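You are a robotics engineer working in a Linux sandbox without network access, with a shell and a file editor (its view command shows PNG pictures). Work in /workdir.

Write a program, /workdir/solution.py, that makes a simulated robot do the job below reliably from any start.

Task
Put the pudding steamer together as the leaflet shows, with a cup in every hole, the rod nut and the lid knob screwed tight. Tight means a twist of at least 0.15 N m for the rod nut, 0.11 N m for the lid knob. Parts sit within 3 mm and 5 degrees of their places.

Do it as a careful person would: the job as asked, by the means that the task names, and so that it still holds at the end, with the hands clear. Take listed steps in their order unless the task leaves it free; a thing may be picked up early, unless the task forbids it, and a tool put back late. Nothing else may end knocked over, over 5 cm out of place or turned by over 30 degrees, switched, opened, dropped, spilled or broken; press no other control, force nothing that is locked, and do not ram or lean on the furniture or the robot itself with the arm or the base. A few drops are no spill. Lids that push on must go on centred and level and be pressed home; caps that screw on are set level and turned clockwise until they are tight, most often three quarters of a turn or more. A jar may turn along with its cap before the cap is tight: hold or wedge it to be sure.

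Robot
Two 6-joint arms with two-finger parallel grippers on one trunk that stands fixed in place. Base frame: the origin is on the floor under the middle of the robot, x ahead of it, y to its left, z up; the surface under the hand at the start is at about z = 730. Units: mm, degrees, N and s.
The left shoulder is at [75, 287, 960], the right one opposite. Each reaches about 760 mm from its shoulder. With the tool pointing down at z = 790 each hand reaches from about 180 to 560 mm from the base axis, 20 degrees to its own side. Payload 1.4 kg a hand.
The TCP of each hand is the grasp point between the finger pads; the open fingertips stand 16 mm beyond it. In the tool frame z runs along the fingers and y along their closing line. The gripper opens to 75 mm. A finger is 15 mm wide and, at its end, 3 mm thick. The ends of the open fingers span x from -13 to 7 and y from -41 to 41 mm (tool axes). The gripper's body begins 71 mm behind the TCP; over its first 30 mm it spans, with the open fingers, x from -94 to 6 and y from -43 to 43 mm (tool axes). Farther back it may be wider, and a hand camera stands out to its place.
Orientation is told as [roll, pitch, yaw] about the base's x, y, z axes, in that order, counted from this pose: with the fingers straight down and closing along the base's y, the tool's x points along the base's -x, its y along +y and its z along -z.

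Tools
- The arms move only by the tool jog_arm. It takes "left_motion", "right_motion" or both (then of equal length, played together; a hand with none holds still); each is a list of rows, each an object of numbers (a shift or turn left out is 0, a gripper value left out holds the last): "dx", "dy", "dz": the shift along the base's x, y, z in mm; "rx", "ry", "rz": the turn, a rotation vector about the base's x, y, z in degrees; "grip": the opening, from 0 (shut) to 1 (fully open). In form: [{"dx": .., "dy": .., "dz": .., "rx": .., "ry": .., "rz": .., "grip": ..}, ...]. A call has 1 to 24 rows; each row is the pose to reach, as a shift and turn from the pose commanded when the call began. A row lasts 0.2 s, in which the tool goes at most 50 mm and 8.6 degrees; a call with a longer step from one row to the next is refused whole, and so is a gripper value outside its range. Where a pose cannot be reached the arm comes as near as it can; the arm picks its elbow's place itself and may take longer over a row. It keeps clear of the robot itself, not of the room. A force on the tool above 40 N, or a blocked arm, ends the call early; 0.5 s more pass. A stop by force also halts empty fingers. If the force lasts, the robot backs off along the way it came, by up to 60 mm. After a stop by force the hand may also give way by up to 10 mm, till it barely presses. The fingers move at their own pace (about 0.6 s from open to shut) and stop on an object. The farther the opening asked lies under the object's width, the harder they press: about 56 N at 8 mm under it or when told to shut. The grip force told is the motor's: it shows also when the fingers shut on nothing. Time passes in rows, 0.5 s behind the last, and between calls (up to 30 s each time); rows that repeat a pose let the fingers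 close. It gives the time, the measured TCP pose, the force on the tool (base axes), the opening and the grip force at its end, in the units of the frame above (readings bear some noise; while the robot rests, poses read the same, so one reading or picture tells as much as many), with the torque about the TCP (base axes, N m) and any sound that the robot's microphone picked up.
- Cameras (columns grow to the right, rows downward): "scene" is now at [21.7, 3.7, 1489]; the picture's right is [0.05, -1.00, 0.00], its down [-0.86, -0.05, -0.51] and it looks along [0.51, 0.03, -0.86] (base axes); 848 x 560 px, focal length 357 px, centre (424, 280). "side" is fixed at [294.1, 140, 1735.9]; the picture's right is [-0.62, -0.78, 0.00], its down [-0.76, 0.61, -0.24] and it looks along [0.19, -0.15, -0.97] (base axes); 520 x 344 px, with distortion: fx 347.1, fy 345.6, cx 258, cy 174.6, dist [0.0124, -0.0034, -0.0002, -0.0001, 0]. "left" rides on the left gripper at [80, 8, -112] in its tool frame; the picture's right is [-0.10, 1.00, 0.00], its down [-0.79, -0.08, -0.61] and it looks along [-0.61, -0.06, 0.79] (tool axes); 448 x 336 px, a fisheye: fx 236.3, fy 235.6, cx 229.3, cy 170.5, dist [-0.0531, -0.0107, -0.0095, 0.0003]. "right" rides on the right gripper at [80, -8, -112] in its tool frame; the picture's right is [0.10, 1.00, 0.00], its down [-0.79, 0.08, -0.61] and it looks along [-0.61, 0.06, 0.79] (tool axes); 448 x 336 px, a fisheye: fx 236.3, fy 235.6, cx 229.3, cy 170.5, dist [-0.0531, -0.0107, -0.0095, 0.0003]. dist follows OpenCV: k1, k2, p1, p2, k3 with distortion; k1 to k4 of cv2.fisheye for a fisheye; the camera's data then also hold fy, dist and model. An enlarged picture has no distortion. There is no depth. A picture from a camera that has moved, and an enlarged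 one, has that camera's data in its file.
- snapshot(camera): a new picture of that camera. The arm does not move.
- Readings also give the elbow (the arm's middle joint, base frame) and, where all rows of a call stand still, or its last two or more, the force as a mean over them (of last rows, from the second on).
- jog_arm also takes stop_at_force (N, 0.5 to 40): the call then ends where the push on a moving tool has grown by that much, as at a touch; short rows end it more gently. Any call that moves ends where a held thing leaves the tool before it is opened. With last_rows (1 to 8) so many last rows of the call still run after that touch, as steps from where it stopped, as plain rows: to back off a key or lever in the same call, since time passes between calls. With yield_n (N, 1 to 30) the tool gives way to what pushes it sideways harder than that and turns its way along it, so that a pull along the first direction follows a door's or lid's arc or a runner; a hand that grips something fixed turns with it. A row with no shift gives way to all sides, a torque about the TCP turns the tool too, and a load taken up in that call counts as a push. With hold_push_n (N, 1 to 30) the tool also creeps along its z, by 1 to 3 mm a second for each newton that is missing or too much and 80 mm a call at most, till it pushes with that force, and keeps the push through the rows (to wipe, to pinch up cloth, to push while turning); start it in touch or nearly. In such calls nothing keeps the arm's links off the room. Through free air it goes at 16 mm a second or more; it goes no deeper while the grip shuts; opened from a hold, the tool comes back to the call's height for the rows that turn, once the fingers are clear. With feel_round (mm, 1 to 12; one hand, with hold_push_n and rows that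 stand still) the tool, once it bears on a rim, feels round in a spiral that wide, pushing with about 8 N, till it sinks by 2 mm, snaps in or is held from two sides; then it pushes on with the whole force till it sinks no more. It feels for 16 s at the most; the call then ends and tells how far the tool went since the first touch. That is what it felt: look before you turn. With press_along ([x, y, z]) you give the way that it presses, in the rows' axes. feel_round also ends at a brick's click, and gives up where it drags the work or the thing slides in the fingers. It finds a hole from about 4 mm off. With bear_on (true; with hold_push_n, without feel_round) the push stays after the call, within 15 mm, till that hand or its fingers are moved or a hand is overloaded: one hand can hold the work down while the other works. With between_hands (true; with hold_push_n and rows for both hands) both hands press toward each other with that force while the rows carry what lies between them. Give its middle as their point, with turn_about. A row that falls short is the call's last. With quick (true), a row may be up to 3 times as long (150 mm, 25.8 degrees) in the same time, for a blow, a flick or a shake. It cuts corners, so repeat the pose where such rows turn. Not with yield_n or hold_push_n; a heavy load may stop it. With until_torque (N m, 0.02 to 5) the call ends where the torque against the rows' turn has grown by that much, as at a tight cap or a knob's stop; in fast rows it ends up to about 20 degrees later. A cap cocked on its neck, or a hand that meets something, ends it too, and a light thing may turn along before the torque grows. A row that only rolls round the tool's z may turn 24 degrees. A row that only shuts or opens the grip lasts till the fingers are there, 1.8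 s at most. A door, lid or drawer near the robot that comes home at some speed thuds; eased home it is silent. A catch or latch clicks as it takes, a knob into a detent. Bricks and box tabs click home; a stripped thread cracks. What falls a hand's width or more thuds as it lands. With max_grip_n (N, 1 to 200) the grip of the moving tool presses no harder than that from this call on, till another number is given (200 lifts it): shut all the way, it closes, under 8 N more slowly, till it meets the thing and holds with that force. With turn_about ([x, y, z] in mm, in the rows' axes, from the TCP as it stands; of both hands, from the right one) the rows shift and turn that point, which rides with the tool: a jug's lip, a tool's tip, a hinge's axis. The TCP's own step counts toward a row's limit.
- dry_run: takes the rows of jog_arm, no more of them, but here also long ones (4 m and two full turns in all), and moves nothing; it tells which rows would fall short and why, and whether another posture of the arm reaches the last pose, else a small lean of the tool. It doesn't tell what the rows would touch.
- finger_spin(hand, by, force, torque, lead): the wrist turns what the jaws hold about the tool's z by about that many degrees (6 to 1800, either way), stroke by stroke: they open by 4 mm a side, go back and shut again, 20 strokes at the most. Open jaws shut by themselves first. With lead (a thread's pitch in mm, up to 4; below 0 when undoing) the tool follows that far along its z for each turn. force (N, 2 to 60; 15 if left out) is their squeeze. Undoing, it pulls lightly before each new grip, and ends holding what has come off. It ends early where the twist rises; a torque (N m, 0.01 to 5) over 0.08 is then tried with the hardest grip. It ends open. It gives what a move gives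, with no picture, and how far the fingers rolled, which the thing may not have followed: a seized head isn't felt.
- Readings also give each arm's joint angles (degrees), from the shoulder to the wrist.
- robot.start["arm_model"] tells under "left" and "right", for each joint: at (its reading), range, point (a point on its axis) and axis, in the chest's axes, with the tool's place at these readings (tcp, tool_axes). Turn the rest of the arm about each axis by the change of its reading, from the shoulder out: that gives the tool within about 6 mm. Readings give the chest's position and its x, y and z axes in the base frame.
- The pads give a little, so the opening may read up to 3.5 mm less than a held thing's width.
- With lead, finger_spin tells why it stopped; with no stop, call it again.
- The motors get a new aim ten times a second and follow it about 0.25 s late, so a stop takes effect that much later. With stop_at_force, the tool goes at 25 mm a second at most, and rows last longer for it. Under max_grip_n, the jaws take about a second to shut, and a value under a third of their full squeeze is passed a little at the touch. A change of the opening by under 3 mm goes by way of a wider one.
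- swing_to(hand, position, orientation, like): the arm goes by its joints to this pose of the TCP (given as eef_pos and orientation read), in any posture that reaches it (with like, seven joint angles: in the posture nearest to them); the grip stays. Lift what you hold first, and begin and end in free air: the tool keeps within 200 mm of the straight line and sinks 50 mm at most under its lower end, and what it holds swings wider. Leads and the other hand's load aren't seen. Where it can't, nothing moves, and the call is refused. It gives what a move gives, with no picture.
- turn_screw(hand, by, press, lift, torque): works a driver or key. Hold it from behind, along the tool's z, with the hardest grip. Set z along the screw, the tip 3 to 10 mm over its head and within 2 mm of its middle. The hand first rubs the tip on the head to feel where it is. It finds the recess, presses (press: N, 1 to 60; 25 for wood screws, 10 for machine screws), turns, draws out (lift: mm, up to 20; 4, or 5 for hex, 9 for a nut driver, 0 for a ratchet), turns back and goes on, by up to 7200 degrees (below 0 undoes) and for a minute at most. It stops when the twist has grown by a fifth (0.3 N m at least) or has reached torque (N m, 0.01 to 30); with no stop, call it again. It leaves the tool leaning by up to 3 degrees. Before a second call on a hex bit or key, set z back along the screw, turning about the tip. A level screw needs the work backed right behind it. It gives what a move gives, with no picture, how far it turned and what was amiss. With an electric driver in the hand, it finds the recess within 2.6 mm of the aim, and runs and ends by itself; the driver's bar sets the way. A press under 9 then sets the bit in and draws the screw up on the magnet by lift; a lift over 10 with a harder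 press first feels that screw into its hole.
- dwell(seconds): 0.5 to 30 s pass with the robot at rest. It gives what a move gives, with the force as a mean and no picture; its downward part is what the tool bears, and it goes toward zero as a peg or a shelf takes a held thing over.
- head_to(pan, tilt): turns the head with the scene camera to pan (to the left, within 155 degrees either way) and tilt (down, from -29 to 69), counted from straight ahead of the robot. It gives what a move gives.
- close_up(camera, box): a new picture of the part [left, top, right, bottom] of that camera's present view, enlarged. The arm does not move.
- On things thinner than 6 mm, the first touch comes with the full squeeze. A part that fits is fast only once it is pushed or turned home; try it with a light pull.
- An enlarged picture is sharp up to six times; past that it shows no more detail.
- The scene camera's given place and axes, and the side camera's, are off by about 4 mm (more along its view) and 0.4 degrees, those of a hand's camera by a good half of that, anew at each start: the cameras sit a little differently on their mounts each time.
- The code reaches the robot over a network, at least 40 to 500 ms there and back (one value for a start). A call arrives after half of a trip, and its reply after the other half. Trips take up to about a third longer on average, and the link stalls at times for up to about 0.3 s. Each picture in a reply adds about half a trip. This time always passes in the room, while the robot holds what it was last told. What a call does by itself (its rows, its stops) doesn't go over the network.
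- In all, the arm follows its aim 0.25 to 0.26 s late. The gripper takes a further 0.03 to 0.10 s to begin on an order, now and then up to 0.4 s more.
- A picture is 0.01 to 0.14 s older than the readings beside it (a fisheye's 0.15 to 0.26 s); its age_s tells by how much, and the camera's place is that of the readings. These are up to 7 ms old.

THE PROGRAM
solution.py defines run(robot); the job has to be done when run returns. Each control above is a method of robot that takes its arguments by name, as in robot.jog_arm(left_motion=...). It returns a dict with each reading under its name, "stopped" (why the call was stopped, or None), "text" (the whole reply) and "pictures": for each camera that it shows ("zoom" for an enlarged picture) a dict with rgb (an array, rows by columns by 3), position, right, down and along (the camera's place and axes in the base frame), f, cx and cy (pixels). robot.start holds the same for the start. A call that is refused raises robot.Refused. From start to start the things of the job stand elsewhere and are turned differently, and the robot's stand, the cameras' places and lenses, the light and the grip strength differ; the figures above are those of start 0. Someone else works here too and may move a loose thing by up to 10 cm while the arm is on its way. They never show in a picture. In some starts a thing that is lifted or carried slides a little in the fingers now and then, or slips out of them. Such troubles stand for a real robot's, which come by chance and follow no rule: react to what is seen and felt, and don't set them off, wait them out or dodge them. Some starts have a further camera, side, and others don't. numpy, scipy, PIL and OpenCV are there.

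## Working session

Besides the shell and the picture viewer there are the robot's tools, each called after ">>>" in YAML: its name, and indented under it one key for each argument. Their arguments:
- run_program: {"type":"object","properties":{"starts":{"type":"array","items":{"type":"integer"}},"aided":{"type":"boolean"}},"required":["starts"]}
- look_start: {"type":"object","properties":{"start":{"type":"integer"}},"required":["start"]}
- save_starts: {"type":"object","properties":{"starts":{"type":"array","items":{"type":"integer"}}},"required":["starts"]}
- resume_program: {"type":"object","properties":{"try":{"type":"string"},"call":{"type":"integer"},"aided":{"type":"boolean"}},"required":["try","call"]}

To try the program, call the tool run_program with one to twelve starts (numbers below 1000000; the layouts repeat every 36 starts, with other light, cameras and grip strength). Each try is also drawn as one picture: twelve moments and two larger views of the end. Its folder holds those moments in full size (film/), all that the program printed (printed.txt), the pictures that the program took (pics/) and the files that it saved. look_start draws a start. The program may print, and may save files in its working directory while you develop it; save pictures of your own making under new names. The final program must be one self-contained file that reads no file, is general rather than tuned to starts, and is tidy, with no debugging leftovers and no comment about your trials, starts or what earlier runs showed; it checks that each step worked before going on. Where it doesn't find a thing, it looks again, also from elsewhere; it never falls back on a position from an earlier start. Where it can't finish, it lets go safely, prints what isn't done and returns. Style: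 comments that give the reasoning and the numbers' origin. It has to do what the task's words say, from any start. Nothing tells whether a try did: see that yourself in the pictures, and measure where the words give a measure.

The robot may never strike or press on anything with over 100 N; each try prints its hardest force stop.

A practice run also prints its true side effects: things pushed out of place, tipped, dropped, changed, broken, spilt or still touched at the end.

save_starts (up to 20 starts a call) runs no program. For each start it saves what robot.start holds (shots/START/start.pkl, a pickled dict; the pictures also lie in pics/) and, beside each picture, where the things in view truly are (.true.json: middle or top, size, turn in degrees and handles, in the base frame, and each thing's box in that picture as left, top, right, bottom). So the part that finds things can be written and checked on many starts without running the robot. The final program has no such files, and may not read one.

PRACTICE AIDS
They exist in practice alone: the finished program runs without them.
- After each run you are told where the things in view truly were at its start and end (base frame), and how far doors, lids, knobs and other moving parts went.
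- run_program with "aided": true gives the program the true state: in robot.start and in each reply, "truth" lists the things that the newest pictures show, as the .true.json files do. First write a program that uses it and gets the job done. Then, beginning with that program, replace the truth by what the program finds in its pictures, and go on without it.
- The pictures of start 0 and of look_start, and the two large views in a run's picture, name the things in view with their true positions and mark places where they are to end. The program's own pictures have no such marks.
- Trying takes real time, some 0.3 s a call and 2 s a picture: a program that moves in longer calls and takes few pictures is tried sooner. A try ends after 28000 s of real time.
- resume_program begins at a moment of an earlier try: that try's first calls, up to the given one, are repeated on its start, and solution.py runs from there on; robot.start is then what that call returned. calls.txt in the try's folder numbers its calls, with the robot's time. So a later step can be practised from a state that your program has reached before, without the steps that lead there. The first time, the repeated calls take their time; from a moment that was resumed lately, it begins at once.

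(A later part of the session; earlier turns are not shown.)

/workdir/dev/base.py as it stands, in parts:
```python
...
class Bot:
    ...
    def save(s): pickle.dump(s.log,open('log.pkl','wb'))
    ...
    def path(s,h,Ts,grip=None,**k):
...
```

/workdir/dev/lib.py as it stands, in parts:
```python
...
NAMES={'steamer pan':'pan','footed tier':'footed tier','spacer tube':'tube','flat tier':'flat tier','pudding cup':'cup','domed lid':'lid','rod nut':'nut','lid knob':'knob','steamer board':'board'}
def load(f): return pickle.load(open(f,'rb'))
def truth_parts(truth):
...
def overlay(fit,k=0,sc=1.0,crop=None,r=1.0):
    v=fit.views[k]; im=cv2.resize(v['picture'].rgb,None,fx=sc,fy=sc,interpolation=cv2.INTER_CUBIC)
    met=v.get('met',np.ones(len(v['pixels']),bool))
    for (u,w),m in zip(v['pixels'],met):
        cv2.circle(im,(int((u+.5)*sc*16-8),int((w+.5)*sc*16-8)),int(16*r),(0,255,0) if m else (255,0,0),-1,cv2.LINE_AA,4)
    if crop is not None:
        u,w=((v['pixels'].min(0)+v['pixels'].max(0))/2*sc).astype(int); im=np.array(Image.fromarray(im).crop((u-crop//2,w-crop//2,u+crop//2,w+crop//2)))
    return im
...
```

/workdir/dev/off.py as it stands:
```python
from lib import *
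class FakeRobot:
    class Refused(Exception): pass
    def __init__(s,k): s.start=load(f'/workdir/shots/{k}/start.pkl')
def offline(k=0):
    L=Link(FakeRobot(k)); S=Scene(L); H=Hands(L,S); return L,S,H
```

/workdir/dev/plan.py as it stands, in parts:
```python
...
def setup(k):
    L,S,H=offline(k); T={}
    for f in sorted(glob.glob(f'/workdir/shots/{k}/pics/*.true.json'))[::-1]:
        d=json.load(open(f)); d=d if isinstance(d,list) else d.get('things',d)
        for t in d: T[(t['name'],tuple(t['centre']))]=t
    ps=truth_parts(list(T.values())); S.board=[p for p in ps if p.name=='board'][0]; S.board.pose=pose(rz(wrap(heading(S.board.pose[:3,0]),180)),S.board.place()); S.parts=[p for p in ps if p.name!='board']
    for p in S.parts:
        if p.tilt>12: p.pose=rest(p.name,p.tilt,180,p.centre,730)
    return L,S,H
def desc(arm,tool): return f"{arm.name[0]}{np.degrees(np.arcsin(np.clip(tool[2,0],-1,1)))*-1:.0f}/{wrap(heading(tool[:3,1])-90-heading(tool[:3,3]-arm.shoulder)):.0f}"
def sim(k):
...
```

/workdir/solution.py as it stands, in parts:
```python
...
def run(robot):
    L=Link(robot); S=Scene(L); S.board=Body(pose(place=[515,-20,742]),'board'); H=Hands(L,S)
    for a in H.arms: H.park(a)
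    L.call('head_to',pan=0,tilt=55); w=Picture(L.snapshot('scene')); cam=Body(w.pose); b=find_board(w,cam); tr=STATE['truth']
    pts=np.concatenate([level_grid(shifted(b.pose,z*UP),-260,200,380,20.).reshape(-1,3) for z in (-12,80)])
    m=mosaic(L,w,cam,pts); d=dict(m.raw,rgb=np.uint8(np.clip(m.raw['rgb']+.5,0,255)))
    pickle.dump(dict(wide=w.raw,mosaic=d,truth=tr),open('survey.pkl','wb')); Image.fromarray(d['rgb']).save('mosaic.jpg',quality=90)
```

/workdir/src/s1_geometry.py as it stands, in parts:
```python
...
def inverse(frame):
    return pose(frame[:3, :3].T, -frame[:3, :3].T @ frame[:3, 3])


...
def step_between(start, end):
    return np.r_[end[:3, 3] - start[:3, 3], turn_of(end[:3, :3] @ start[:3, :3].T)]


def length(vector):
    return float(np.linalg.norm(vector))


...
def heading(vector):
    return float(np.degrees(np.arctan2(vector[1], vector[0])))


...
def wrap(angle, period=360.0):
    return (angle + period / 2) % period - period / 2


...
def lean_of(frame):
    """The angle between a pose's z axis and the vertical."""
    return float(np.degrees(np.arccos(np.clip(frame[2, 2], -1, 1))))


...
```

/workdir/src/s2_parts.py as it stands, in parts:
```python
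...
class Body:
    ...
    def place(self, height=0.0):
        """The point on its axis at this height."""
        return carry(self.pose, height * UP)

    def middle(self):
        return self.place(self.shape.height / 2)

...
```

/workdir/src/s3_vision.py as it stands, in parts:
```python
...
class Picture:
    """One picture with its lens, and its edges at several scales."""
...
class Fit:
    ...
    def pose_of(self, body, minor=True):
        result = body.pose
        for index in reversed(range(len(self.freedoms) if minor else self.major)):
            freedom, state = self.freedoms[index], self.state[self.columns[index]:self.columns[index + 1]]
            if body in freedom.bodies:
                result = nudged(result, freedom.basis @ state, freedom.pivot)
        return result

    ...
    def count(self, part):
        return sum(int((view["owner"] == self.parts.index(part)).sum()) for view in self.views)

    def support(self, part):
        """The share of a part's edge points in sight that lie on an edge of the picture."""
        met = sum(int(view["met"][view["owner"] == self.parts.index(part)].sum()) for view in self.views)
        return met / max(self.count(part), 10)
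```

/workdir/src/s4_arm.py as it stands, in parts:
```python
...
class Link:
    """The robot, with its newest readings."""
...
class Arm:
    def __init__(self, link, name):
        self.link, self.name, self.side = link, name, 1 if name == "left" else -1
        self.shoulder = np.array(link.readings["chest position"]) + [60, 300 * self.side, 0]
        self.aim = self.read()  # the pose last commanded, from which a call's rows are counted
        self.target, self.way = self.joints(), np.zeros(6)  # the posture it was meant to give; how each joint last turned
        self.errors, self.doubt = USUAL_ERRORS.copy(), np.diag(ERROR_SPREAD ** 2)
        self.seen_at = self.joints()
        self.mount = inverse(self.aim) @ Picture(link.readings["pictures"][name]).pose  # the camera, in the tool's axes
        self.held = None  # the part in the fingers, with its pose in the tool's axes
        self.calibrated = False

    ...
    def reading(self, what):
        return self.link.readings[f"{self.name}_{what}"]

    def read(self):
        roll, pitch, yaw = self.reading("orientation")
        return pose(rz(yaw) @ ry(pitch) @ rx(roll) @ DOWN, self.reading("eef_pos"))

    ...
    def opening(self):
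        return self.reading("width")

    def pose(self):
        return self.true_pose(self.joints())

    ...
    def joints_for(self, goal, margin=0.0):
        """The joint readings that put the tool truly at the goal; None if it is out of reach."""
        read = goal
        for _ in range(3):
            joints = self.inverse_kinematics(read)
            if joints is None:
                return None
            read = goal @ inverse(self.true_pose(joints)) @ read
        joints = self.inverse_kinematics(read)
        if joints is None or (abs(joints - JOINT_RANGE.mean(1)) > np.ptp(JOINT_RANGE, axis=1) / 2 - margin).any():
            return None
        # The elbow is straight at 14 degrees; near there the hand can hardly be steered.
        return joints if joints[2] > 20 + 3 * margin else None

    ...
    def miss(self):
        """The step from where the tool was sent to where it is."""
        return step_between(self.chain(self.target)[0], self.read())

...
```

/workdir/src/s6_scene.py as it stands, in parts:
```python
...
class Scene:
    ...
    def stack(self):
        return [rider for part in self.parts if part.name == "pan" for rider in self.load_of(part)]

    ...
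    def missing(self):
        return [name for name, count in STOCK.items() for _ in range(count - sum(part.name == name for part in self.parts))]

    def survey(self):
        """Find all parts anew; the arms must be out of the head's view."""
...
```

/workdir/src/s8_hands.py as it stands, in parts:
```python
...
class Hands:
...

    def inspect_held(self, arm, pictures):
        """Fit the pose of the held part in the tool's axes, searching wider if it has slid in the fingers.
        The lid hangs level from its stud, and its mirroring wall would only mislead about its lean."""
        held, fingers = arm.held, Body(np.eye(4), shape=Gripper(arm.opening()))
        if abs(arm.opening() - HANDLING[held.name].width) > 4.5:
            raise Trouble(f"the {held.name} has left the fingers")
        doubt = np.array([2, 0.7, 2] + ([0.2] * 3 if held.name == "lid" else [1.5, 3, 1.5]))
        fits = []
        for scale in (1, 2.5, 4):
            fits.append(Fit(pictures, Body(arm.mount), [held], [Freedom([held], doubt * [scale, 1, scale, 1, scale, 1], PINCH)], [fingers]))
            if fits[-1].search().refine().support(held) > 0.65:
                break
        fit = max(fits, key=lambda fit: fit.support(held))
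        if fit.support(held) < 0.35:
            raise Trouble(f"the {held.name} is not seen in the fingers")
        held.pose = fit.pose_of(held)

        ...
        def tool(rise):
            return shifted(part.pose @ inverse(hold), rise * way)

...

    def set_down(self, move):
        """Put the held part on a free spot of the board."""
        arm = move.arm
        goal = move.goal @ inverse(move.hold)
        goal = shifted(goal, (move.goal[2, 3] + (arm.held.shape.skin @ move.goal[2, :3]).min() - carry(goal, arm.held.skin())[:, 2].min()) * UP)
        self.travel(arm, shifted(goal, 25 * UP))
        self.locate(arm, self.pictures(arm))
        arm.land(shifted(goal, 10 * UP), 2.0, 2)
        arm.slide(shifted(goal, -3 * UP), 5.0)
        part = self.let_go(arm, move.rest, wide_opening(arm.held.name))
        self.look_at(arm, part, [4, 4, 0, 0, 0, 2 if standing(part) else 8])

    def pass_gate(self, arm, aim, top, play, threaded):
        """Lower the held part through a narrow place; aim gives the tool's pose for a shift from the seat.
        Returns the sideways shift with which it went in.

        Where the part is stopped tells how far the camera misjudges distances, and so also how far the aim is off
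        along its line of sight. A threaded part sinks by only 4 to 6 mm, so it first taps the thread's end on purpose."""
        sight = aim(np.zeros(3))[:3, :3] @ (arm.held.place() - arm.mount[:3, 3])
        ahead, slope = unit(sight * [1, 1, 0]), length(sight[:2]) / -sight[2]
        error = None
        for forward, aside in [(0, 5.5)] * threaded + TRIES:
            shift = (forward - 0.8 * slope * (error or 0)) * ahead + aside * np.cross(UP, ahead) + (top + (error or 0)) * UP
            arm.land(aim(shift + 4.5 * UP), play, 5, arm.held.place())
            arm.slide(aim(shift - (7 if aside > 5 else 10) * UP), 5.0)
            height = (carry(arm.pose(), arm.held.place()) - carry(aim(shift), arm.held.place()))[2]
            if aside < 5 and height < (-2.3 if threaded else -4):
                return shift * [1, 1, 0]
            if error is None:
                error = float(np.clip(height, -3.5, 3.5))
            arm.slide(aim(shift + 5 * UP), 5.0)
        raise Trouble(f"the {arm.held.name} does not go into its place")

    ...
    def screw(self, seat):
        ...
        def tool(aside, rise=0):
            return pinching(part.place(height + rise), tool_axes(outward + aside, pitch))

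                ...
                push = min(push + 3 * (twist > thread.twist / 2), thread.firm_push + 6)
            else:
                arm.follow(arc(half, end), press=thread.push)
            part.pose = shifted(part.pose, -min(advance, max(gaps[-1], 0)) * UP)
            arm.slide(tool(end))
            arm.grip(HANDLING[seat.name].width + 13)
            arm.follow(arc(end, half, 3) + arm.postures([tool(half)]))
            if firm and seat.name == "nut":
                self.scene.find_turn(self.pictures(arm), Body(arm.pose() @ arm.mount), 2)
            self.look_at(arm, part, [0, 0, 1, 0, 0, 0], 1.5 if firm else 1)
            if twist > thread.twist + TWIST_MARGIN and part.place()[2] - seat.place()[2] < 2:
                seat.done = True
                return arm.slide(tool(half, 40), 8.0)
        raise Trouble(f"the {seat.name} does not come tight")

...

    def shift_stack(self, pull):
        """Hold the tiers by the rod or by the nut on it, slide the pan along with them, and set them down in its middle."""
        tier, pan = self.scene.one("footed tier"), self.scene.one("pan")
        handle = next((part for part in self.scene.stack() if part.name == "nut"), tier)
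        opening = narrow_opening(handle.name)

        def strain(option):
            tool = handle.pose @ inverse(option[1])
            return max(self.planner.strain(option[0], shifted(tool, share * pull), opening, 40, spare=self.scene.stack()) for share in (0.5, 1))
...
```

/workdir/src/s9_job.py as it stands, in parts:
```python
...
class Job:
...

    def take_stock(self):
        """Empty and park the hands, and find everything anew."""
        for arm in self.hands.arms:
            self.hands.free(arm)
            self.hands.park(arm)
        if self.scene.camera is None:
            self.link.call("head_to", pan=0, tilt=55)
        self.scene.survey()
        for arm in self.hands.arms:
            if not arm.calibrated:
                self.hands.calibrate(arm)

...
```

```bash
cd /workdir/dev; python - <<'E'
s=open('plan.py').read()
s=s.replace("    ps=truth_parts(list(T.values()));","    if not any(n=='steamer board' for n,_ in T):\n        for t in load(glob.glob(f'/workdir/runs/*_start{k}/survey.pkl')[0])['truth']: T[(t['name'],tuple(t['centre']))]=t if t['name']=='steamer board' else dict(t,name='x')\n    ps=truth_parts(list(T.values()));")
open('plan.py','w').write(s)
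E
(python plan.py 12 13 14 15 > /tmp/p1.txt 2>&1 & python plan.py 16 17 18 19 > /tmp/p2.txt 2>&1; wait); cat /tmp/p1.txt /tmp/p2.txt | cut -c1-400; ls /workdir/runs/*/survey.pkl | wc -l
```

```text
Traceback (most recent call last):
  File "/workdir/dev/plan.py", line 34, in <module>
    for k in sys.argv[1:]: sim(int(k))
                           ~~~^^^^^^^^
  File "/workdir/dev/plan.py", line 19, in sim
    L,S,H=setup(k); P=H.planner; out=[]; t0=time.time(); print(k,'pan',S.one('pan').place()[:2],'missing',S.missing(),end=' ')
          ~~~~~^^^
  File "/workdir/dev/plan.py", line 12, in setup
    for t in load(glob.glob(f'/workdir/runs/*_start{k}/survey.pkl')[0])['truth']: T[(t['name'],tuple(t['centre']))]=t if t['name']=='steamer board' else dict(t,name='x')
                  ~~~~~~~~~~~~~~~~~~~~~~~~~~~~~~~~~~~~~~~~~~~~~~~~~^^^
IndexError: list index out of range
16 pan [659. -45.] missing [] 31s foo10:r45/0 PULL[-180.  -70.] cup9:r27/-4 cup9:l20/0 cup10:r25/0 tub4:r10/0 fla8:r25/15 cup11:r35/0 cup10:l25/0 cup24:l35/40>>l-13/0@22 cup11:r35/0 nut8:r35/-30 Sr10±70 lid10:l40/0 kno5:r10/0 Sr10±70
17 pan [ 641. -126.] missing [] 36s foo9:r40/0 PULL[-160.   60.] cup9:r15/0 cup9:l15/0 cup9:r20/0 tub8:r10/0 fla7:r15/0 cup10:r25/0 cup9:l20/0 cup21:r15/-11>>r-33/-60@22 cup6:r10/0 nut5:r10/0 Sr10±70 lid9:l35/0 kno4:r15/0 Sr15±70
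18 pan [540.  30.] missing [] 28s foo6:l25/0 PULL[-50.   0.] cup9:l20/0 cup7:l5/0 cup9:l15/0 tub5:l15/0 fla7:r25/0 cup9:l20/0 cup8:l13/74 cup24:r5/114>>r53/0@22 cup8:r15/0 nut7:r25/0 Sl15±70 lid7:l25/0 kno9:r30/-91 Sl20±60
19 pan [590. -70.] missing [] 34s foo7:r30/-0 PULL[-100.  -20.] cup9:r10/0 cup8:r15/0 cup10:r15/0 tub4:r10/0 fla7:r15/-30 cup11:r30/0 cup9:l25/0 cup27:l15/22>>l-33/-90@22 cup12:l40/0 nut9:r10/15 Sr10±70 lid9:l40/0 kno6:r15/-30 Sr10±70
12
```

```bash
cd /workdir/dev; python - <<'E'
s=open('plan.py').read()
s=s.replace("glob.glob(f'/workdir/runs/*_start{k}/survey.pkl')[0]","(glob.glob(f'/workdir/runs/*_start{k}/survey.pkl')+glob.glob(f'/workdir/runs/*_start{k+36}/survey.pkl'))[0]")
open('plan.py','w').write(s)
E
(python plan.py 12 13 > /tmp/p1.txt 2>&1 & python plan.py 14 15 > /tmp/p2.txt 2>&1; wait); cat /tmp/p1.txt /tmp/p2.txt | cut -c1-400; python - <<'E'
import cProfile,pstats,sys
sys.path.insert(0,'/workdir/dev')
import plan
cProfile.run('plan.sim(2)','/tmp/prof'); pstats.Stats('/tmp/prof').sort_stats('cumtime').print_stats(18)
E
```

```text
Traceback (most recent call last):
  File "/workdir/dev/plan.py", line 34, in <module>
    for k in sys.argv[1:]: sim(int(k))
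                           ~~~^^^^^^^^
  File "/workdir/dev/plan.py", line 19, in sim
    L,S,H=setup(k); P=H.planner; out=[]; t0=time.time(); print(k,'pan',S.one('pan').place()[:2],'missing',S.missing(),end=' ')
          ~~~~~^^^
  File "/workdir/dev/plan.py", line 13, in setup
    ps=truth_parts(list(T.values())); S.board=[p for p in ps if p.name=='board'][0]; S.board.pose=pose(rz(wrap(heading(S.board.pose[:3,0]),180)),S.board.place()); S.parts=[p for p in ps if p.name!='board']
                                              ~~~~~~~~~~~~~~~~~~~~~~~~~~~~~~~~~~^^^
IndexError: list index out of range
14 pan [590.  30.] missing [] 34s foo8:l35/0 PULL[-100.  -60.] cup9:r30/-3 cup7:l10/0 cup11:r30/0 tub5:r15/0 fla6:r15/0 cup10:l30/0 cup8:l15/0 cup11:l25/45 nut5:r15/0 Sr15±70 lid8:l30/0 kno5:r20/-15 Sr25±70
15 pan [577. -65.] missing [] 38s foo7:r30/-0 PULL[-70.  10.] cup9:r20/0 cup9:l20/0 cup8:r15/0 tub5:r15/0 fla7:r15/0 cup10:r25/0 cup9:l20/0 cup9:r15/-15 nut5:r15/0 Sr15±70 lid8:l35/0 kno20:r25/-19>>r-26/30@18 kno6:r20/0 Sr30±70
2 pan [540. -70.] missing [] 55s foo6:r20/0 PULL[-40.  20.] cup9:r20/0 cup8:l15/0 cup8:r5/0 tub5:r15/45 fla7:r15/0 cup9:r20/0 cup9:l20/0 cup12:r40/0 nut5:r15/0 Sr15±70 lid8:l35/0 kno7:r20/-76 Sr25±70
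Wed Dec 23 21:15:30 2026    /tmp/prof

         51844053 function calls (51841227 primitive calls) in 55.086 seconds

   Ordered by: cumulative time
   List reduced from 354 to 18 due to restriction <18>

   ncalls  tottime  percall  cumtime  percall filename:lineno(function)
        1    0.000    0.000   55.086   55.086 {built-in method builtins.exec}
        1    0.000    0.000   55.086   55.086 <string>:1(<module>)
        1    0.001    0.001   55.086   55.086 /workdir/dev/plan.py:18(sim)
       12    0.000    0.000   54.876    4.573 /workdir/src/s7_planner.py:193(choose)
       27    0.016    0.001   54.875    2.032 /workdir/src/s7_planner.py:119(direct)
  1727/84    0.092    0.000   51.753    0.616 /workdir/src/s7_planner.py:29(cheapest)
  1126/40    0.002    0.000   51.674    1.292 {built-in method builtins.next}
       54    0.000    0.000   51.583    0.955 /workdir/src/s7_planner.py:130(<genexpr>)
    20386    0.296    0.000   46.150    0.002 /workdir/src/s7_planner.py:72(strain)
    31159    0.034    0.000   35.367    0.001 /workdir/src/s4_arm.py:137(reaches)
    31160    0.023    0.000   35.330    0.001 {built-in method builtins.all}
    16440    0.048    0.000   35.314    0.002 /workdir/src/s7_planner.py:101(strain)
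    77247    0.037    0.000   35.310    0.000 /workdir/src/s4_arm.py:138(<genexpr>)
    46088    0.606    0.000   35.273    0.001 /workdir/src/s4_arm.py:123(joints_for)
   102553    2.575    0.000   27.620    0.000 /workdir/src/s4_arm.py:105(true_pose)
     7874    0.072    0.000   16.111    0.002 /workdir/src/s7_planner.py:123(delivery)
     1098    0.022    0.000   16.044    0.015 /workdir/src/s7_planner.py:106(delivery)
    10773    0.036    0.000   15.951    0.001 /workdir/src/s7_planner.py:112(strain)
```

```bash
cd /workdir; head -c 600 solution.py; echo; df -h /workdir /tmp | cat; du -sh runs; ls runs/027_start10 runs/027_start10/pics | head -40; head -5 runs/027_start10/calls.txt; tail -3 runs/027_start10/calls.txt; stat -c '%y %n' runs/028_start*/survey.pkl | cut -c12-19,36-; f=$(ls runs/027_start10/pics/*.json | tail -1); cat $f | head -c 700
```

```text
import sys; sys.path.insert(0,'/workdir/dev')
from aid import *
def run(robot):
    L=Link(robot); S=Scene(L); S.board=Body(pose(place=[515,-20,742]),'board'); H=Hands(L,S)
    for a in H.arms: H.park(a)
    L.call('head_to',pan=0,tilt=55); w=Picture(L.snapshot('scene')); cam=Body(w.pose); b=find_board(w,cam); tr=STATE['truth']
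    pts=np.concatenate([level_grid(shifted(b.pose,z*UP),-260,200,380,20.).reshape(-1,3) for z in (-12,80)])
    m=mosaic(L,w,cam,pts); d=dict(m.raw,rgb=np.uint8(np.clip(m.raw['rgb']+.5,0,255)))
    pickle.dump(dict(wide=w.raw,mosaic=d,truth=tr),open('survey.pkl','wb'));
Filesystem      Size  Used Avail Use% Mounted on
/dev/vda        252G  3.3G   78G   4% /
/dev/vda        252G  3.3G   78G   4% /
1.6G	runs
runs/027_start10:
001_locate.jpg
001_locate.pkl
002_locate.jpg
002_locate.pkl
003_locate.jpg
003_locate.pkl
004_locate.jpg
004_locate.pkl
005_locate.jpg
005_locate.pkl
006_locate.jpg
006_locate.pkl
007_locate.jpg
007_locate.pkl
008_locate.jpg
008_locate.pkl
009_locate.jpg
009_locate.pkl
010_locate.jpg
010_locate.pkl
011_locate.jpg
011_locate.pkl
calls.txt
film
film.png
head_knob.pkl
head_knob.png
log.txt
moves.pkl
pics
printed.txt
solution.py
state.pkl
texts.txt

runs/027_start10/pics:
1004_right.json
1004_right.png
1005_zoom.json
1 4.5 s jog_arm
2 7.3 s jog_arm
3 8.7 s head_to
4 8.9 s snapshot
5 9.1 s snapshot
950 1491.2 s jog_arm
951 1491.4 s snapshot
952 1491.6 s close_up
20:26:28 runs/028_start36/survey.pkl
20:26:08 runs/028_start37/survey.pkl
20:26:28 runs/028_start39/survey.pkl
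20:26:10 runs/028_start40/survey.pkl
20:26:26 runs/028_start44/survey.pkl
20:25:52 runs/028_start46/survey.pkl
20:26:27 runs/028_start48/survey.pkl
20:25:49 runs/028_start50/survey.pkl
20:25:49 runs/028_start51/survey.pkl
20:26:06 runs/028_start52/survey.pkl
20:26:08 runs/028_start53/survey.pkl
20:25:49 runs/028_start55/survey.pkl
{"position": [497.0, -233.4, 974.3], "right": [-0.9943, -0.1064, 0.0064], "down": [-0.0548, 0.5614, 0.8257], "along": [-0.0914, 0.8206, -0.5641], "f": 1266.1, "cx": 225.3, "cy": 376.6, "age_s": 0.215}
```

```bash
cd /workdir; python - <<'E'
s=open('src/s4_arm.py').read()
s=s.replace("""        read = goal
        for _ in range(3):
""","""        read = goal
        for _ in range(1 if margin else 3):  # one pass is near enough for telling what is in reach
""")
open('src/s4_arm.py','w').write(s)
E
cat > dev/aid.py <<'E'
# development wrappers: logs, pictures of fits, states for resuming. Nothing here changes what the program does.
from lib import *
import lib, functools, traceback
def fmt(w):
    if isinstance(w,np.ndarray): return '['+' '.join('%.1f'%x for x in w.ravel())+']'
    if isinstance(w,(float,np.floating)): return '%.2f'%w
    return str(w)
LOG=open('log.txt','w'); N=[0]; CALLS=[0]; STATE={'truth':None,'clock':0,'depth':0,'t0':time.time()}
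def log(*words): LOG.write(f'{CALLS[0]:4d} '+'  '*STATE['depth']+' '.join(map(fmt,words))+'\n'); LOG.flush()
def caller(n=2):
    f=sys._getframe(n)
    while f.f_code.co_filename.endswith('aid.py') or f.f_code.co_name.startswith('<'): f=f.f_back
    return f.f_code.co_name
def note(what,fit):
    N[0]+=1; name=f'{CALLS[0]:04d}_{N[0]:03d}_{what}'
    moved=[f'{p.name[:4]}{fmt(step_between(p.pose,fit.pose_of(p,minor=False)))}' for p in fit.parts if p.name and np.abs(step_between(p.pose,fit.pose_of(p,minor=False))).max()>.8][:3]
    log('*',name,*(['cam',step_between(fit.camera.pose,fit.pose_of(fit.camera))] if what!='inspect_held' else []),*[f'{(p.name or "g")[:4]}:{fit.count(p)}:{fit.support(p):.2f}' for p in fit.parts if fit.count(p)>8],*moved)
    ims=[]
    for k,v in enumerate(fit.views):
        p=v['picture']; keep=p.rgb; p.rgb=np.uint8(np.clip(keep,0,255)); ims.append(overlay(fit,k,(448 if len(fit.views)>1 or p.height<500 else p.height)/p.height,r=.9)); p.rgb=keep
    if ims: Image.fromarray(np.hstack(ims)).save(name+'.jpg',quality=85)
    al=[fit.camera]+fit.parts+fit.screens
    pickle.dump(dict(what=what,pics=[dict(p.raw,rgb=np.uint8(np.clip(p.raw['rgb'],0,255))) for p in fit.pictures],major=fit.major,cam=fit.camera.pose,camfit=fit.pose_of(fit.camera),parts=[(p.name,p.pose,fit.pose_of(p),p.doubt) for p in fit.parts],screens=[(p.name,p.pose,getattr(p.shape,'half',0)) for p in fit.screens],
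        freedoms=[([al.index(b) for b in f.bodies if b in al],f.basis,f.pivot) for f in fit.freedoms],truth=STATE.get('truth')),open(name+'.pkl','wb'))
_refine=Fit.refine
def refine(self,*a,**k):
    r=_refine(self,*a,**k); who=caller()
    if who not in ('adjust','find_turn','find_board'): note(who,self)
    return r
Fit.refine=refine
_pi=Picture.__init__
def pi(self,d): _pi(self,d); self.raw=d
Picture.__init__=pi
_call=Link.call
def call(self,control,**k):
    try: r=_call(self,control,**k)
    except Trouble as e: log('!! refused',e); raise
    CALLS[0]+=1; STATE['clock']=r.get('clock',STATE['clock'])
    if r.get('truth'): STATE['truth']=r['truth']
    odd=[l for l in r.get('text','').split('\n') if any(w in l.lower() for w in ('sound','hear','left the','slip','out of reach','microph'))]
    if r.get('stopped') or odd: log('!!',control,r.get('stopped'),odd)
    return r
Link.call=call
def true_of(part):
    c=[t for t in STATE['truth'] or [] if NAMES.get(t['name'])==part.name]
    return min(c,key=lambda t:length(part.middle()-t['centre'])) if c else None
def versus(S,parts):
    out=[]
    for p in parts:
        t=true_of(p); out.append(f'{p.name[:4]}{fmt(p.middle())}l{lean_of(p.pose):.0f}'+(f' e{fmt(p.middle()-t["centre"])}t{t["tilt"]:.0f}' if t else ''))
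    return '; '.join(out)
def desc(arm,tool): return f"{arm.name[0]}{np.degrees(np.arcsin(np.clip(tool[2,0],-1,1)))*-1:.0f}/{wrap(heading(tool[:3,1])-90-heading(tool[:3,3]-arm.shoulder)):.0f}"
def trace(cls,name,before=None,after=None,static=False):
    f=getattr(cls,name)
    def g(*a,**k):
        if before: log(name,*before(*a,**k)); STATE['depth']+=1
        try: r=f(*a,**k)
        except Trouble as e:
            if not getattr(e,'told',0): log('!! TROUBLE in',name,e); e.told=1
            raise
        finally: STATE['depth']-=bool(before)
        if after: log(name+'=',*after(r,*a,**k))
        return r
    setattr(cls,name,staticmethod(g) if static else g)
def feel(arm): return ('F',np.array(arm.reading('force')),'Tz',arm.reading('torque')[2],'w',arm.opening())
trace(Arm,'land',None,lambda r,arm,goal,*a,**k:(caller(3),'miss',step_between(goal,arm.pose()),*feel(arm)))
trace(Arm,'slide',None,lambda r,arm,goal,*a,**k:(caller(3),goal[:3,3],'miss',step_between(goal,arm.pose()),*feel(arm)))
trace(Arm,'grip',None,lambda r,arm,*a,**k:(*a,*feel(arm)))
trace(Hands,'travel',None,lambda r,H,arm,goal,*a,**k:(desc(arm,goal),goal[:3,3],'miss',step_between(goal,arm.pose())))
trace(Hands,'pick',lambda H,p,m:(p.name,p.middle(),'lean',lean_of(p.pose),desc(m.arm,p.pose@inverse(m.hold)),'cost',m.cost))
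trace(Hands,'put',lambda H,arm,seat:(seat.name,seat.place()),lambda r,H,arm,seat:(versus(H.scene,[H.scene.one('pan'),seat.part]),))
trace(Hands,'set_down',lambda H,m:(desc(m.arm,m.goal@inverse(m.hold)),m.goal[:3,3],lean_of(m.goal)))
trace(Hands,'pass_gate',lambda H,arm,aim,*a:a,lambda r,*a:(r,))
trace(Hands,'screw',lambda H,seat:(seat.name,))
trace(Hands,'tighten',lambda arm,tool,*a:a,lambda r,*a:r,static=True)
trace(Hands,'shift_stack',lambda H,pull:(pull,),lambda r,H,pull:(versus(H.scene,H.scene.stack()[:2]),))
trace(Hands,'look_at',None,lambda r,H,arm,p,*a:(versus(H.scene,[p]),*[f'over seat {fmt(p.place()-s.place())}' for s in H.scene.seats if s.part is p]))
trace(Hands,'calibrate',lambda H,arm:(arm.name,))
trace(Hands,'free',None,None)
trace(Scene,'survey',lambda S:(),lambda r,S:(versus(S,S.parts),'MISSING',S.missing()))
_follow=Arm.follow
def follow(self,*a,**k):
    r=_follow(self,*a,**k)
    if caller() in ('tighten','screw','put'): log('follow',caller(),'press',k.get('press',0),'miss',self.miss(),*feel(self))
    return r
Arm.follow=follow
class Pk(pickle.Pickler):
    def persistent_id(s,o):
        if isinstance(o,Link): return 'link'
        if isinstance(o,Shape): return 'shape:'+next(n for n,x in SHAPES.items() if x is o)
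class Up(pickle.Unpickler):
    def persistent_load(s,i): return s.link if i=='link' else SHAPES[i[6:]]
def checkpoint(job,what):
    log(f'===== {what} clock {STATE["clock"]:.0f} real {time.time()-STATE["t0"]:.0f}'); Pk(open(f'state_{CALLS[0]}.pkl','wb')).dump(job)
_step=Job.step
def step(self,seat): checkpoint(self,f'seat {self.scene.seats.index(seat)} {seat.name}'); return _step(self,seat)
Job.step=step
_stock=Job.take_stock
def take_stock(self,*a,**k): checkpoint(self,'take_stock'); return _stock(self,*a,**k)
Job.take_stock=take_stock
def restore(folder,call,robot=None,link=None):
    u=Up(open(f'/workdir/runs/{folder}/state_{call}.pkl','rb')); u.link=link or Link(robot); CALLS[0]=call; return u.load()
def dev_run(robot,resume=None,sure=True):
    try:
        if resume:
            job=restore(*resume,robot)
            if sure:
                skip=Job.take_stock; Job.take_stock=lambda self:setattr(Job,'take_stock',skip)
        else: job=Job(robot)
        job.run()
    except Exception: log(traceback.format_exc()); raise
    finally: log(f'===== end clock {STATE["clock"]:.0f} real {time.time()-STATE["t0"]:.0f}')
E
cat > dev/mk.sh <<'E'
#!/bin/bash
# mk.sh [folder call [sure]] : development solution.py
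cd /workdir
if [ -z "$1" ]; then A=""; else A=",('$1',$2),${3:-True}"; fi
printf "import sys; sys.path.insert(0,'/workdir/dev')\nfrom aid import *\ndef run(robot): dev_run(robot$A)\n" > solution.py
E
chmod +x dev/mk.sh; dev/mk.sh; cat solution.py; cd /tmp && python -c "
import sys; sys.path.insert(0,'/workdir/dev')
from aid import *"
```

```text
import sys; sys.path.insert(0,'/workdir/dev')
from aid import *
def run(robot): dev_run(robot)
```

>>> run_program:
  starts: [6,8,10,1]
  aided: true

```text
start 6: the program ran to its end; ended at 1092 s after 637 calls; force stops 0; side effects: none; picture: runs/029_start6/film.png
truly, at the start (base frame, mm): steamer pan middle [590.0, -20.0, 765.0], turned -90.0 degrees; footed tier middle [423.0, -10.0, 788.0], turned -90.0 degrees; spacer tube middle [491.0, -286.0, 762.0], turned 110.0 degrees; flat tier middle [590.0, -242.0, 750.0], turned -90.0 degrees; pudding cup middle [348.0, 275.0, 758.0], turned 136.0 degrees; pudding cup middle [382.0, 182.0, 758.0], turned 90.0 degrees; pudding cup middle [382.0, 101.0, 758.0], turned 90.0 degrees; pudding cup middle [463.0, 263.0, 758.0], turned 90.0 degrees; pudding cup middle [463.0, 182.0, 758.0], turned 90.0 degrees; pudding cup middle [463.0, 101.0, 758.0], turned 90.0 degrees; domed lid middle [595.0, 202.0, 791.0], turned 90.0 degrees; rod nut middle [469.0, -150.0, 751.0], turned -100.0 degrees; lid knob middle [374.0, -167.0, 756.0], turned 168.0 degrees; steamer board middle [515.0, -20.0, 741.0], turned -90.0 degrees; green t-shirt middle [486.0, 440.0, 760.0], its own corners (two of the hem, then the upper outer ends) [[507.0, 485.0, 736.0], [472.0, 433.0, 761.0], [575.0, 529.0, 736.0], [403.0, 470.0, 735.0]], the middle of its top edge [583.0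, 360.0, 737.0], 20% lying open; folded maroon t-shirt middle [535.0, -473.0, 761.0], turned -89.0 degrees
truly, at the end (base frame, mm): steamer pan middle [510.0, -41.0, 765.0], turned -92.0 degrees; footed tier middle [510.0, -40.0, 791.0], turned -156.0 degrees; spacer tube middle [510.0, -39.0, 790.0], turned 87.0 degrees; flat tier middle [510.0, -39.0, 818.0], turned -160.0 degrees; pudding cup middle [533.0, -8.0, 766.0], turned 24.0 degrees; pudding cup middle [526.0, -78.0, 766.0], turned 20.0 degrees; pudding cup middle [469.0, -36.0, 766.0], turned 12.0 degrees; pudding cup middle [536.0, -9.0, 809.0], turned 20.0 degrees; pudding cup middle [523.0, -78.0, 809.0], turned 17.0 degrees; pudding cup middle [470.0, -32.0, 809.0], turned 18.0 degrees; domed lid middle [603.0, 213.0, 791.0], turned 96.0 degrees; rod nut middle [510.0, -40.0, 836.0], turned -125.0 degrees; lid knob middle [374.0, -167.0, 756.0], turned 168.0 degrees; green t-shirt middle [486.0, 440.0, 760.0], its own corners (two of the hem, then the upper outer ends) [[507.0, 485.0, 736.0], [472.0, 433.0, 761.0], [575.0, 529.0, 736.0], [403.0, 470.0, 735.0]], the middle of its top edge [583.0, 360.0, 737.0], 20% lying open; folded maroon t-shirt middle [535.0, -473.0, 761.0], turned -89.0 degrees; folded grey t-shirt middle [543.0, -468.0, 740.0], turned -91.0 degrees
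Setback: the fingers closed to 59 mm on the cup.
Setback: the left arm stopped: stopped in row 12 (left hand): the held thing left the tool; the commanded pose is now the measured one.
Setback: a cup has not been found.
Setback: a cup has not been found.
Setback: a cup has not been found.
Setback: no arm can bring the cup to its seat.
Setback: a cup has not been found.
Setback: no arm can bring the cup to its seat.
Setback: a cup has not been found.
Not done: cup, lid, knob.

start 8: the program ran to its end; ended at 1575 s after 878 calls; force stops 1, the hardest at 40 N; side effects: none; picture: runs/029_start8/film.png
truly, at the start (base frame, mm): steamer pan middle [693.0, 38.0, 765.0], turned -90.0 degrees; footed tier middle [514.0, 3.0, 788.0], turned -87.0 degrees; spacer tube middle [566.0, -232.0, 762.0], turned -101.0 degrees; flat tier middle [694.0, -184.0, 750.0], turned -90.0 degrees; pudding cup middle [483.0, 319.0, 758.0], turned 90.0 degrees; pudding cup middle [418.0, 244.0, 751.0], turned -139.0 degrees; pudding cup middle [454.0, 150.0, 758.0], turned -175.0 degrees; pudding cup middle [564.0, 320.0, 758.0], turned 90.0 degrees; pudding cup middle [564.0, 239.0, 758.0], turned 90.0 degrees; pudding cup middle [530.0, 157.0, 758.0], turned -13.0 degrees; domed lid middle [696.0, 260.0, 791.0], turned 90.0 degrees; rod nut middle [456.0, -222.0, 751.0], turned 55.0 degrees; lid knob middle [429.0, -116.0, 744.0], turned -160.0 degrees; green t-shirt middle [586.0, 490.0, 760.0], its own corners (two of the hem, then the upper outer ends) [[607.0, 535.0, 736.0], [573.0, 483.0, 761.0], [675.0, 579.0, 736.0], [503.0, 520.0, 735.0]], the middle of its top edge [683.0, 410.0, 737.0], 20% lying open; steamer board middle [618.0, 37.0, 741.0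], turned -90.0 degrees
truly, at the end (base frame, mm): steamer pan middle [516.0, -12.0, 765.0], turned -95.0 degrees; footed tier middle [516.0, -11.0, 791.0], turned -90.0 degrees; spacer tube middle [517.0, -11.0, 790.0], turned -113.0 degrees; flat tier middle [517.0, -11.0, 818.0], turned -92.0 degrees; pudding cup middle [497.0, 23.0, 766.0], turned 20.0 degrees; pudding cup middle [496.0, -48.0, 809.0], turned 126.0 degrees; pudding cup middle [558.0, -12.0, 766.0], turned 175.0 degrees; pudding cup middle [557.0, -13.0, 809.0], turned 40.0 degrees; pudding cup middle [498.0, 25.0, 809.0], turned 41.0 degrees; pudding cup middle [496.0, -48.0, 766.0], turned -99.0 degrees; domed lid middle [516.0, -13.0, 825.0], turned 37.0 degrees; rod nut middle [516.0, -11.0, 836.0], turned 64.0 degrees; lid knob middle [516.0, -13.0, 878.0], turned -117.0 degrees; green t-shirt middle [586.0, 490.0, 760.0], its own corners (two of the hem, then the upper outer ends) [[607.0, 535.0, 736.0], [573.0, 483.0, 761.0], [675.0, 579.0, 736.0], [503.0, 520.0, 735.0]], the middle of its top edge [683.0, 410.0, 737.0], 20% lying open
Setback: the footed tier is not where it was expected: 4% of its edges are seen.
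Setback: the fingers closed to 56 mm on the cup.
Setback: the right arm stopped: stopped in row 18 (right hand): the force on the tool passed its limit at 40 N (the readings are from after the stop); the commanded pose is now the measured one.
The steamer is put together.

start 10: the program ran to its end; ended at 1360 s after 845 calls; force stops 0; side effects: none; picture: runs/029_start10/film.png
truly, at the start (base frame, mm): steamer pan middle [490.0, -120.0, 765.0], turned -90.0 degrees; footed tier middle [323.0, -110.0, 788.0], turned -90.0 degrees; spacer tube middle [322.0, -235.0, 762.0], turned 59.0 degrees; flat tier middle [490.0, -342.0, 750.0], turned -90.0 degrees; pudding cup middle [282.0, 163.0, 758.0], turned 90.0 degrees; pudding cup middle [282.0, 82.0, 758.0], turned 90.0 degrees; pudding cup middle [282.0, 1.0, 758.0], turned 90.0 degrees; pudding cup middle [344.0, 159.0, 758.0], turned -85.0 degrees; pudding cup middle [373.0, 90.0, 758.0], turned -179.0 degrees; pudding cup middle [363.0, 1.0, 758.0], turned 90.0 degrees; domed lid middle [501.0, 83.0, 791.0], turned -97.0 degrees; rod nut middle [217.0, -326.0, 742.0], turned 79.0 degrees; lid knob middle [225.0, -219.0, 744.0], turned -11.0 degrees; steamer board middle [415.0, -120.0, 741.0], turned -90.0 degrees; green t-shirt middle [386.0, 340.0, 760.0], its own corners (two of the hem, then the upper outer ends) [[407.0, 385.0, 736.0], [373.0, 333.0, 761.0], [475.0, 429.0, 736.0], [303.0, 370.0, 735.0]], the middle of its top edge [483.0, 260.0, 737.0], 20% lying open; folded maroon t-shirt middle [435.0, -573.0, 761.0], turned -89.0 degrees
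truly, at the end (base frame, mm): steamer pan middle [485.0, -120.0, 765.0], turned -92.0 degrees; footed tier middle [482.0, -120.0, 791.0], turned -142.0 degrees; spacer tube middle [482.0, -120.0, 790.0], turned 27.0 degrees; flat tier middle [483.0, -120.0, 818.0], turned -143.0 degrees; pudding cup middle [499.0, -83.0, 809.0], turned 58.0 degrees; pudding cup middle [442.0, -127.0, 766.0], turned 13.0 degrees; pudding cup middle [509.0, -152.0, 766.0], turned 17.0 degrees; pudding cup middle [443.0, -125.0, 809.0], turned -164.0 degrees; pudding cup middle [507.0, -154.0, 809.0], turned 79.0 degrees; pudding cup middle [498.0, -82.0, 766.0], turned 94.0 degrees; domed lid middle [485.0, -121.0, 825.0], turned -141.0 degrees; rod nut middle [482.0, -120.0, 836.0], turned -153.0 degrees; lid knob middle [485.0, -121.0, 878.0], turned -40.0 degrees; green t-shirt middle [386.0, 340.0, 760.0], its own corners (two of the hem, then the upper outer ends) [[407.0, 385.0, 736.0], [373.0, 333.0, 761.0], [475.0, 429.0, 736.0], [303.0, 370.0, 735.0]], the middle of its top edge [483.0, 260.0, 737.0], 20% lying open; folded maroon t-shirt middle [435.0, -573.0, 761.0], turned -89.0 degrees; folded grey t-shirt middle [443.0, -568.0, 740.0], turned -91.0 degrees
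Setback: the flat tier is stuck 15 mm above its seat.
Setback: the fingers closed to 39 mm on the knob.
The steamer is put together.

start 1: the program ran to its end; ended at 1335 s after 820 calls; force stops 0; side effects: none; picture: runs/029_start1/film.png
truly, at the start (base frame, mm): steamer pan middle [590.0, -70.0, 765.0], turned -90.0 degrees; footed tier middle [368.0, -82.0, 784.0], turned 111.0 degrees; spacer tube middle [393.0, -262.0, 762.0], turned -87.0 degrees; flat tier middle [611.0, -279.0, 750.0], turned 115.0 degrees; pudding cup middle [365.0, 220.0, 758.0], turned -130.0 degrees; pudding cup middle [325.0, 133.0, 751.0], turned -45.0 degrees; pudding cup middle [382.0, 51.0, 758.0], turned 90.0 degrees; pudding cup middle [463.0, 213.0, 758.0], turned 90.0 degrees; pudding cup middle [463.0, 132.0, 758.0], turned 90.0 degrees; pudding cup middle [463.0, 51.0, 758.0], turned 90.0 degrees; domed lid middle [595.0, 152.0, 791.0], turned 90.0 degrees; rod nut middle [351.0, -423.0, 739.0], turned 151.0 degrees; lid knob middle [477.0, -244.0, 756.0], turned -112.0 degrees; steamer board middle [515.0, -70.0, 741.0], turned -90.0 degrees; folded maroon t-shirt middle [535.0, -523.0, 761.0], turned -89.0 degrees; folded grey t-shirt middle [543.0, -518.0, 740.0], turned -91.0 degrees
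truly, at the end (base frame, mm): steamer pan middle [452.0, -102.0, 765.0], turned -90.0 degrees; footed tier middle [453.0, -103.0, 791.0], turned 68.0 degrees; spacer tube middle [453.0, -103.0, 790.0], turned -99.0 degrees; flat tier middle [453.0, -103.0, 818.0], turned 65.0 degrees; pudding cup middle [488.0, -80.0, 809.0], turned 157.0 degrees; pudding cup middle [416.0, -87.0, 766.0], turned -105.0 degrees; pudding cup middle [486.0, -78.0, 766.0], turned 54.0 degrees; pudding cup middle [417.0, -85.0, 809.0], turned 27.0 degrees; pudding cup middle [458.0, -144.0, 809.0], turned 16.0 degrees; pudding cup middle [459.0, -144.0, 766.0], turned 8.0 degrees; domed lid middle [451.0, -103.0, 825.0], turned 22.0 degrees; rod nut middle [453.0, -103.0, 836.0], turned -173.0 degrees; lid knob middle [451.0, -103.0, 878.0], turned -87.0 degrees; green t-shirt middle [486.0, 390.0, 760.0], its own corners (two of the hem, then the upper outer ends) [[507.0, 435.0, 736.0], [473.0, 383.0, 761.0], [575.0, 479.0, 736.0], [403.0, 420.0, 735.0]], the middle of its top edge [583.0, 310.0, 737.0], 20% lying open; folded maroon t-shirt middle [535.0, -523.0, 761.0], turned -89.0 degrees; folded grey t-shirt middle [543.0, -518.0, 740.0], turned -91.0 degrees
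Setback: the fingers closed to 57 mm on the cup.
The steamer is put together.
```

```bash
cd /workdir/runs; for r in 029_start6 029_start8 029_start10 029_start1; do echo $r; grep -E '=====|TROUBLE|!!' $r/log.txt | cut -c1-150 | sed 's/===== //' | tr '\n' ';' | sed 's/clock/c/g;s/real/r/g;s/  */ /g'; echo; done
```

```text
029_start6
 0 take_stock c 0 r 0; 25 seat 0 footed tier c 49 r 87; 59 seat 1 cup c 91 r 161; 84 seat 1 cup c 126 r 215; 113 seat 2 cup c 172 r 273; 142 seat 3 cup c 220 r 332; 171 seat 4 tube c 267 r 392; 211 seat 5 flat tier c 333 r 496; 239 seat 6 cup c 369 r 552; 248 !! TROUBLE in pick the fingers closed to 59 mm on the cup; 248 take_stock c 385 r 577; 256 seat 6 cup c 392 r 594; 283 seat 7 cup c 431 r 655; 312 seat 8 cup c 473 r 714; 342 seat 9 nut c 518 r 774; 392 seat 9 nut c 600 r 896; 566 seat 10 lid c 953 r 1447; 588 seat 10 lid c 981 r 1483; 601 !! jog_arm stopped in row 12 (left hand): the held thing left the tool; the commanded pose is now the measured one ['heard: thud', 'stopped in ; 601 !! TROUBLE in travel the left arm stopped: stopped in row 12 (left hand): the held thing left the tool; the commanded pose is now the measured ; 601 take_stock c 1002 r 1502; 607 seat 2 cup c 1007 r 1521; 607 take_stock c 1007 r 1521; 612 seat 2 cup c 1007 r 1543; 612 take_stock c 1007 r 1543; 617 seat 2 cup c 1007 r 1566; 617 take_stock c 1007 r 1566; 622 seat 2 cup c 1007 r 1587; 622 take_stock c 1007 r 1588; 627 seat 2 cup c 1007 r 1610; 627 take_stock c 1007 r 1610; 632 seat 2 cup c 1007 r 1628; 632 take_stock c 1007 r 1629; 637 seat 2 cup c 1007 r 1647; 637 end c 1007 r 1647;
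029_start8
 0 take_stock c 0 r 0; 25 seat 0 footed tier c 53 r 83; 29 !! TROUBLE in look_at the footed tier is not where it was expected: 4% of its edges are seen; 29 take_stock c 63 r 93; 37 seat 0 footed tier c 71 r 104; 70 seat 1 cup c 123 r 188; 101 seat 1 cup c 175 r 262; 129 seat 2 cup c 223 r 318; 163 seat 3 cup c 276 r 383; 196 seat 4 tube c 329 r 468; 231 seat 5 flat tier c 387 r 560; 259 seat 6 cup c 430 r 630; 268 !! TROUBLE in pick the fingers closed to 56 mm on the cup; 268 take_stock c 448 r 651; 276 seat 6 cup c 457 r 669; 303 seat 7 cup c 502 r 731; 331 seat 8 cup c 545 r 796; 353 seat 8 cup c 582 r 833; 379 seat 9 nut c 622 r 892; 414 seat 9 nut c 682 r 983; 622 seat 10 lid c 1112 r 1578; 645 seat 10 lid c 1146 r 1618; 681 seat 11 knob c 1204 r 1670; 723 seat 11 knob c 1279 r 1745; 867 take_stock c 1564 r 2145; 868 !! jog_arm stopped in row 18 (right hand): the force on the tool passed its limit at 40 N (the readings are from after the stop); the commanded p; 868 !! TROUBLE in travel the right arm stopped: stopped in row 18 (right hand): the force on the tool passed its limit at 40 N (the readings are from; 868 take_stock c 1569 r 2148; 873 take_stock c 1569 r 2154; 878 end c 1569 r 2160;
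029_start10
 0 take_stock c 0 r 0; 27 seat 0 footed tier c 54 r 90; 59 seat 1 cup c 93 r 150; 87 seat 2 cup c 136 r 210; 113 seat 3 cup c 176 r 268; 140 seat 4 tube c 216 r 319; 168 seat 5 flat tier c 254 r 370; 196 !! TROUBLE in put the flat tier is stuck 15 mm above its seat; 196 take_stock c 295 r 436; 214 seat 5 flat tier c 314 r 471; 245 seat 6 cup c 358 r 525; 272 seat 7 cup c 394 r 588; 298 seat 8 cup c 431 r 648; 324 seat 9 nut c 465 r 696; 345 seat 9 nut c 495 r 738; 368 seat 9 nut c 532 r 786; 402 seat 9 nut c 585 r 855; 587 seat 10 lid c 946 r 1431; 608 seat 10 lid c 973 r 1461; 646 seat 11 knob c 1024 r 1522; 685 seat 11 knob c 1083 r 1582; 694 !! TROUBLE in screw the fingers closed to 39 mm on the knob; 694 take_stock c 1095 r 1590; 704 seat 11 knob c 1103 r 1600; 837 take_stock c 1353 r 1960; 845 end c 1358 r 1971;
029_start1
 0 take_stock c 0 r 0; 25 seat 0 footed tier c 50 r 83; 58 seat 1 cup c 92 r 153; 80 seat 1 cup c 123 r 202; 107 seat 2 cup c 163 r 260; 134 seat 3 cup c 204 r 305; 142 !! TROUBLE in pick the fingers closed to 57 mm on the cup; 142 take_stock c 220 r 326; 151 seat 3 cup c 228 r 338; 180 seat 4 tube c 273 r 393; 207 seat 5 flat tier c 309 r 450; 237 seat 6 cup c 350 r 499; 265 seat 7 cup c 390 r 554; 291 seat 8 cup c 424 r 616; 319 seat 9 nut c 466 r 676; 368 seat 9 nut c 541 r 792; 552 seat 10 lid c 900 r 1386; 572 seat 10 lid c 925 r 1416; 593 seat 10 lid c 951 r 1445; 639 seat 11 knob c 1018 r 1513; 681 seat 11 knob c 1085 r 1580; 814 take_stock c 1329 r 1928; 820 end c 1334 r 1935;
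```

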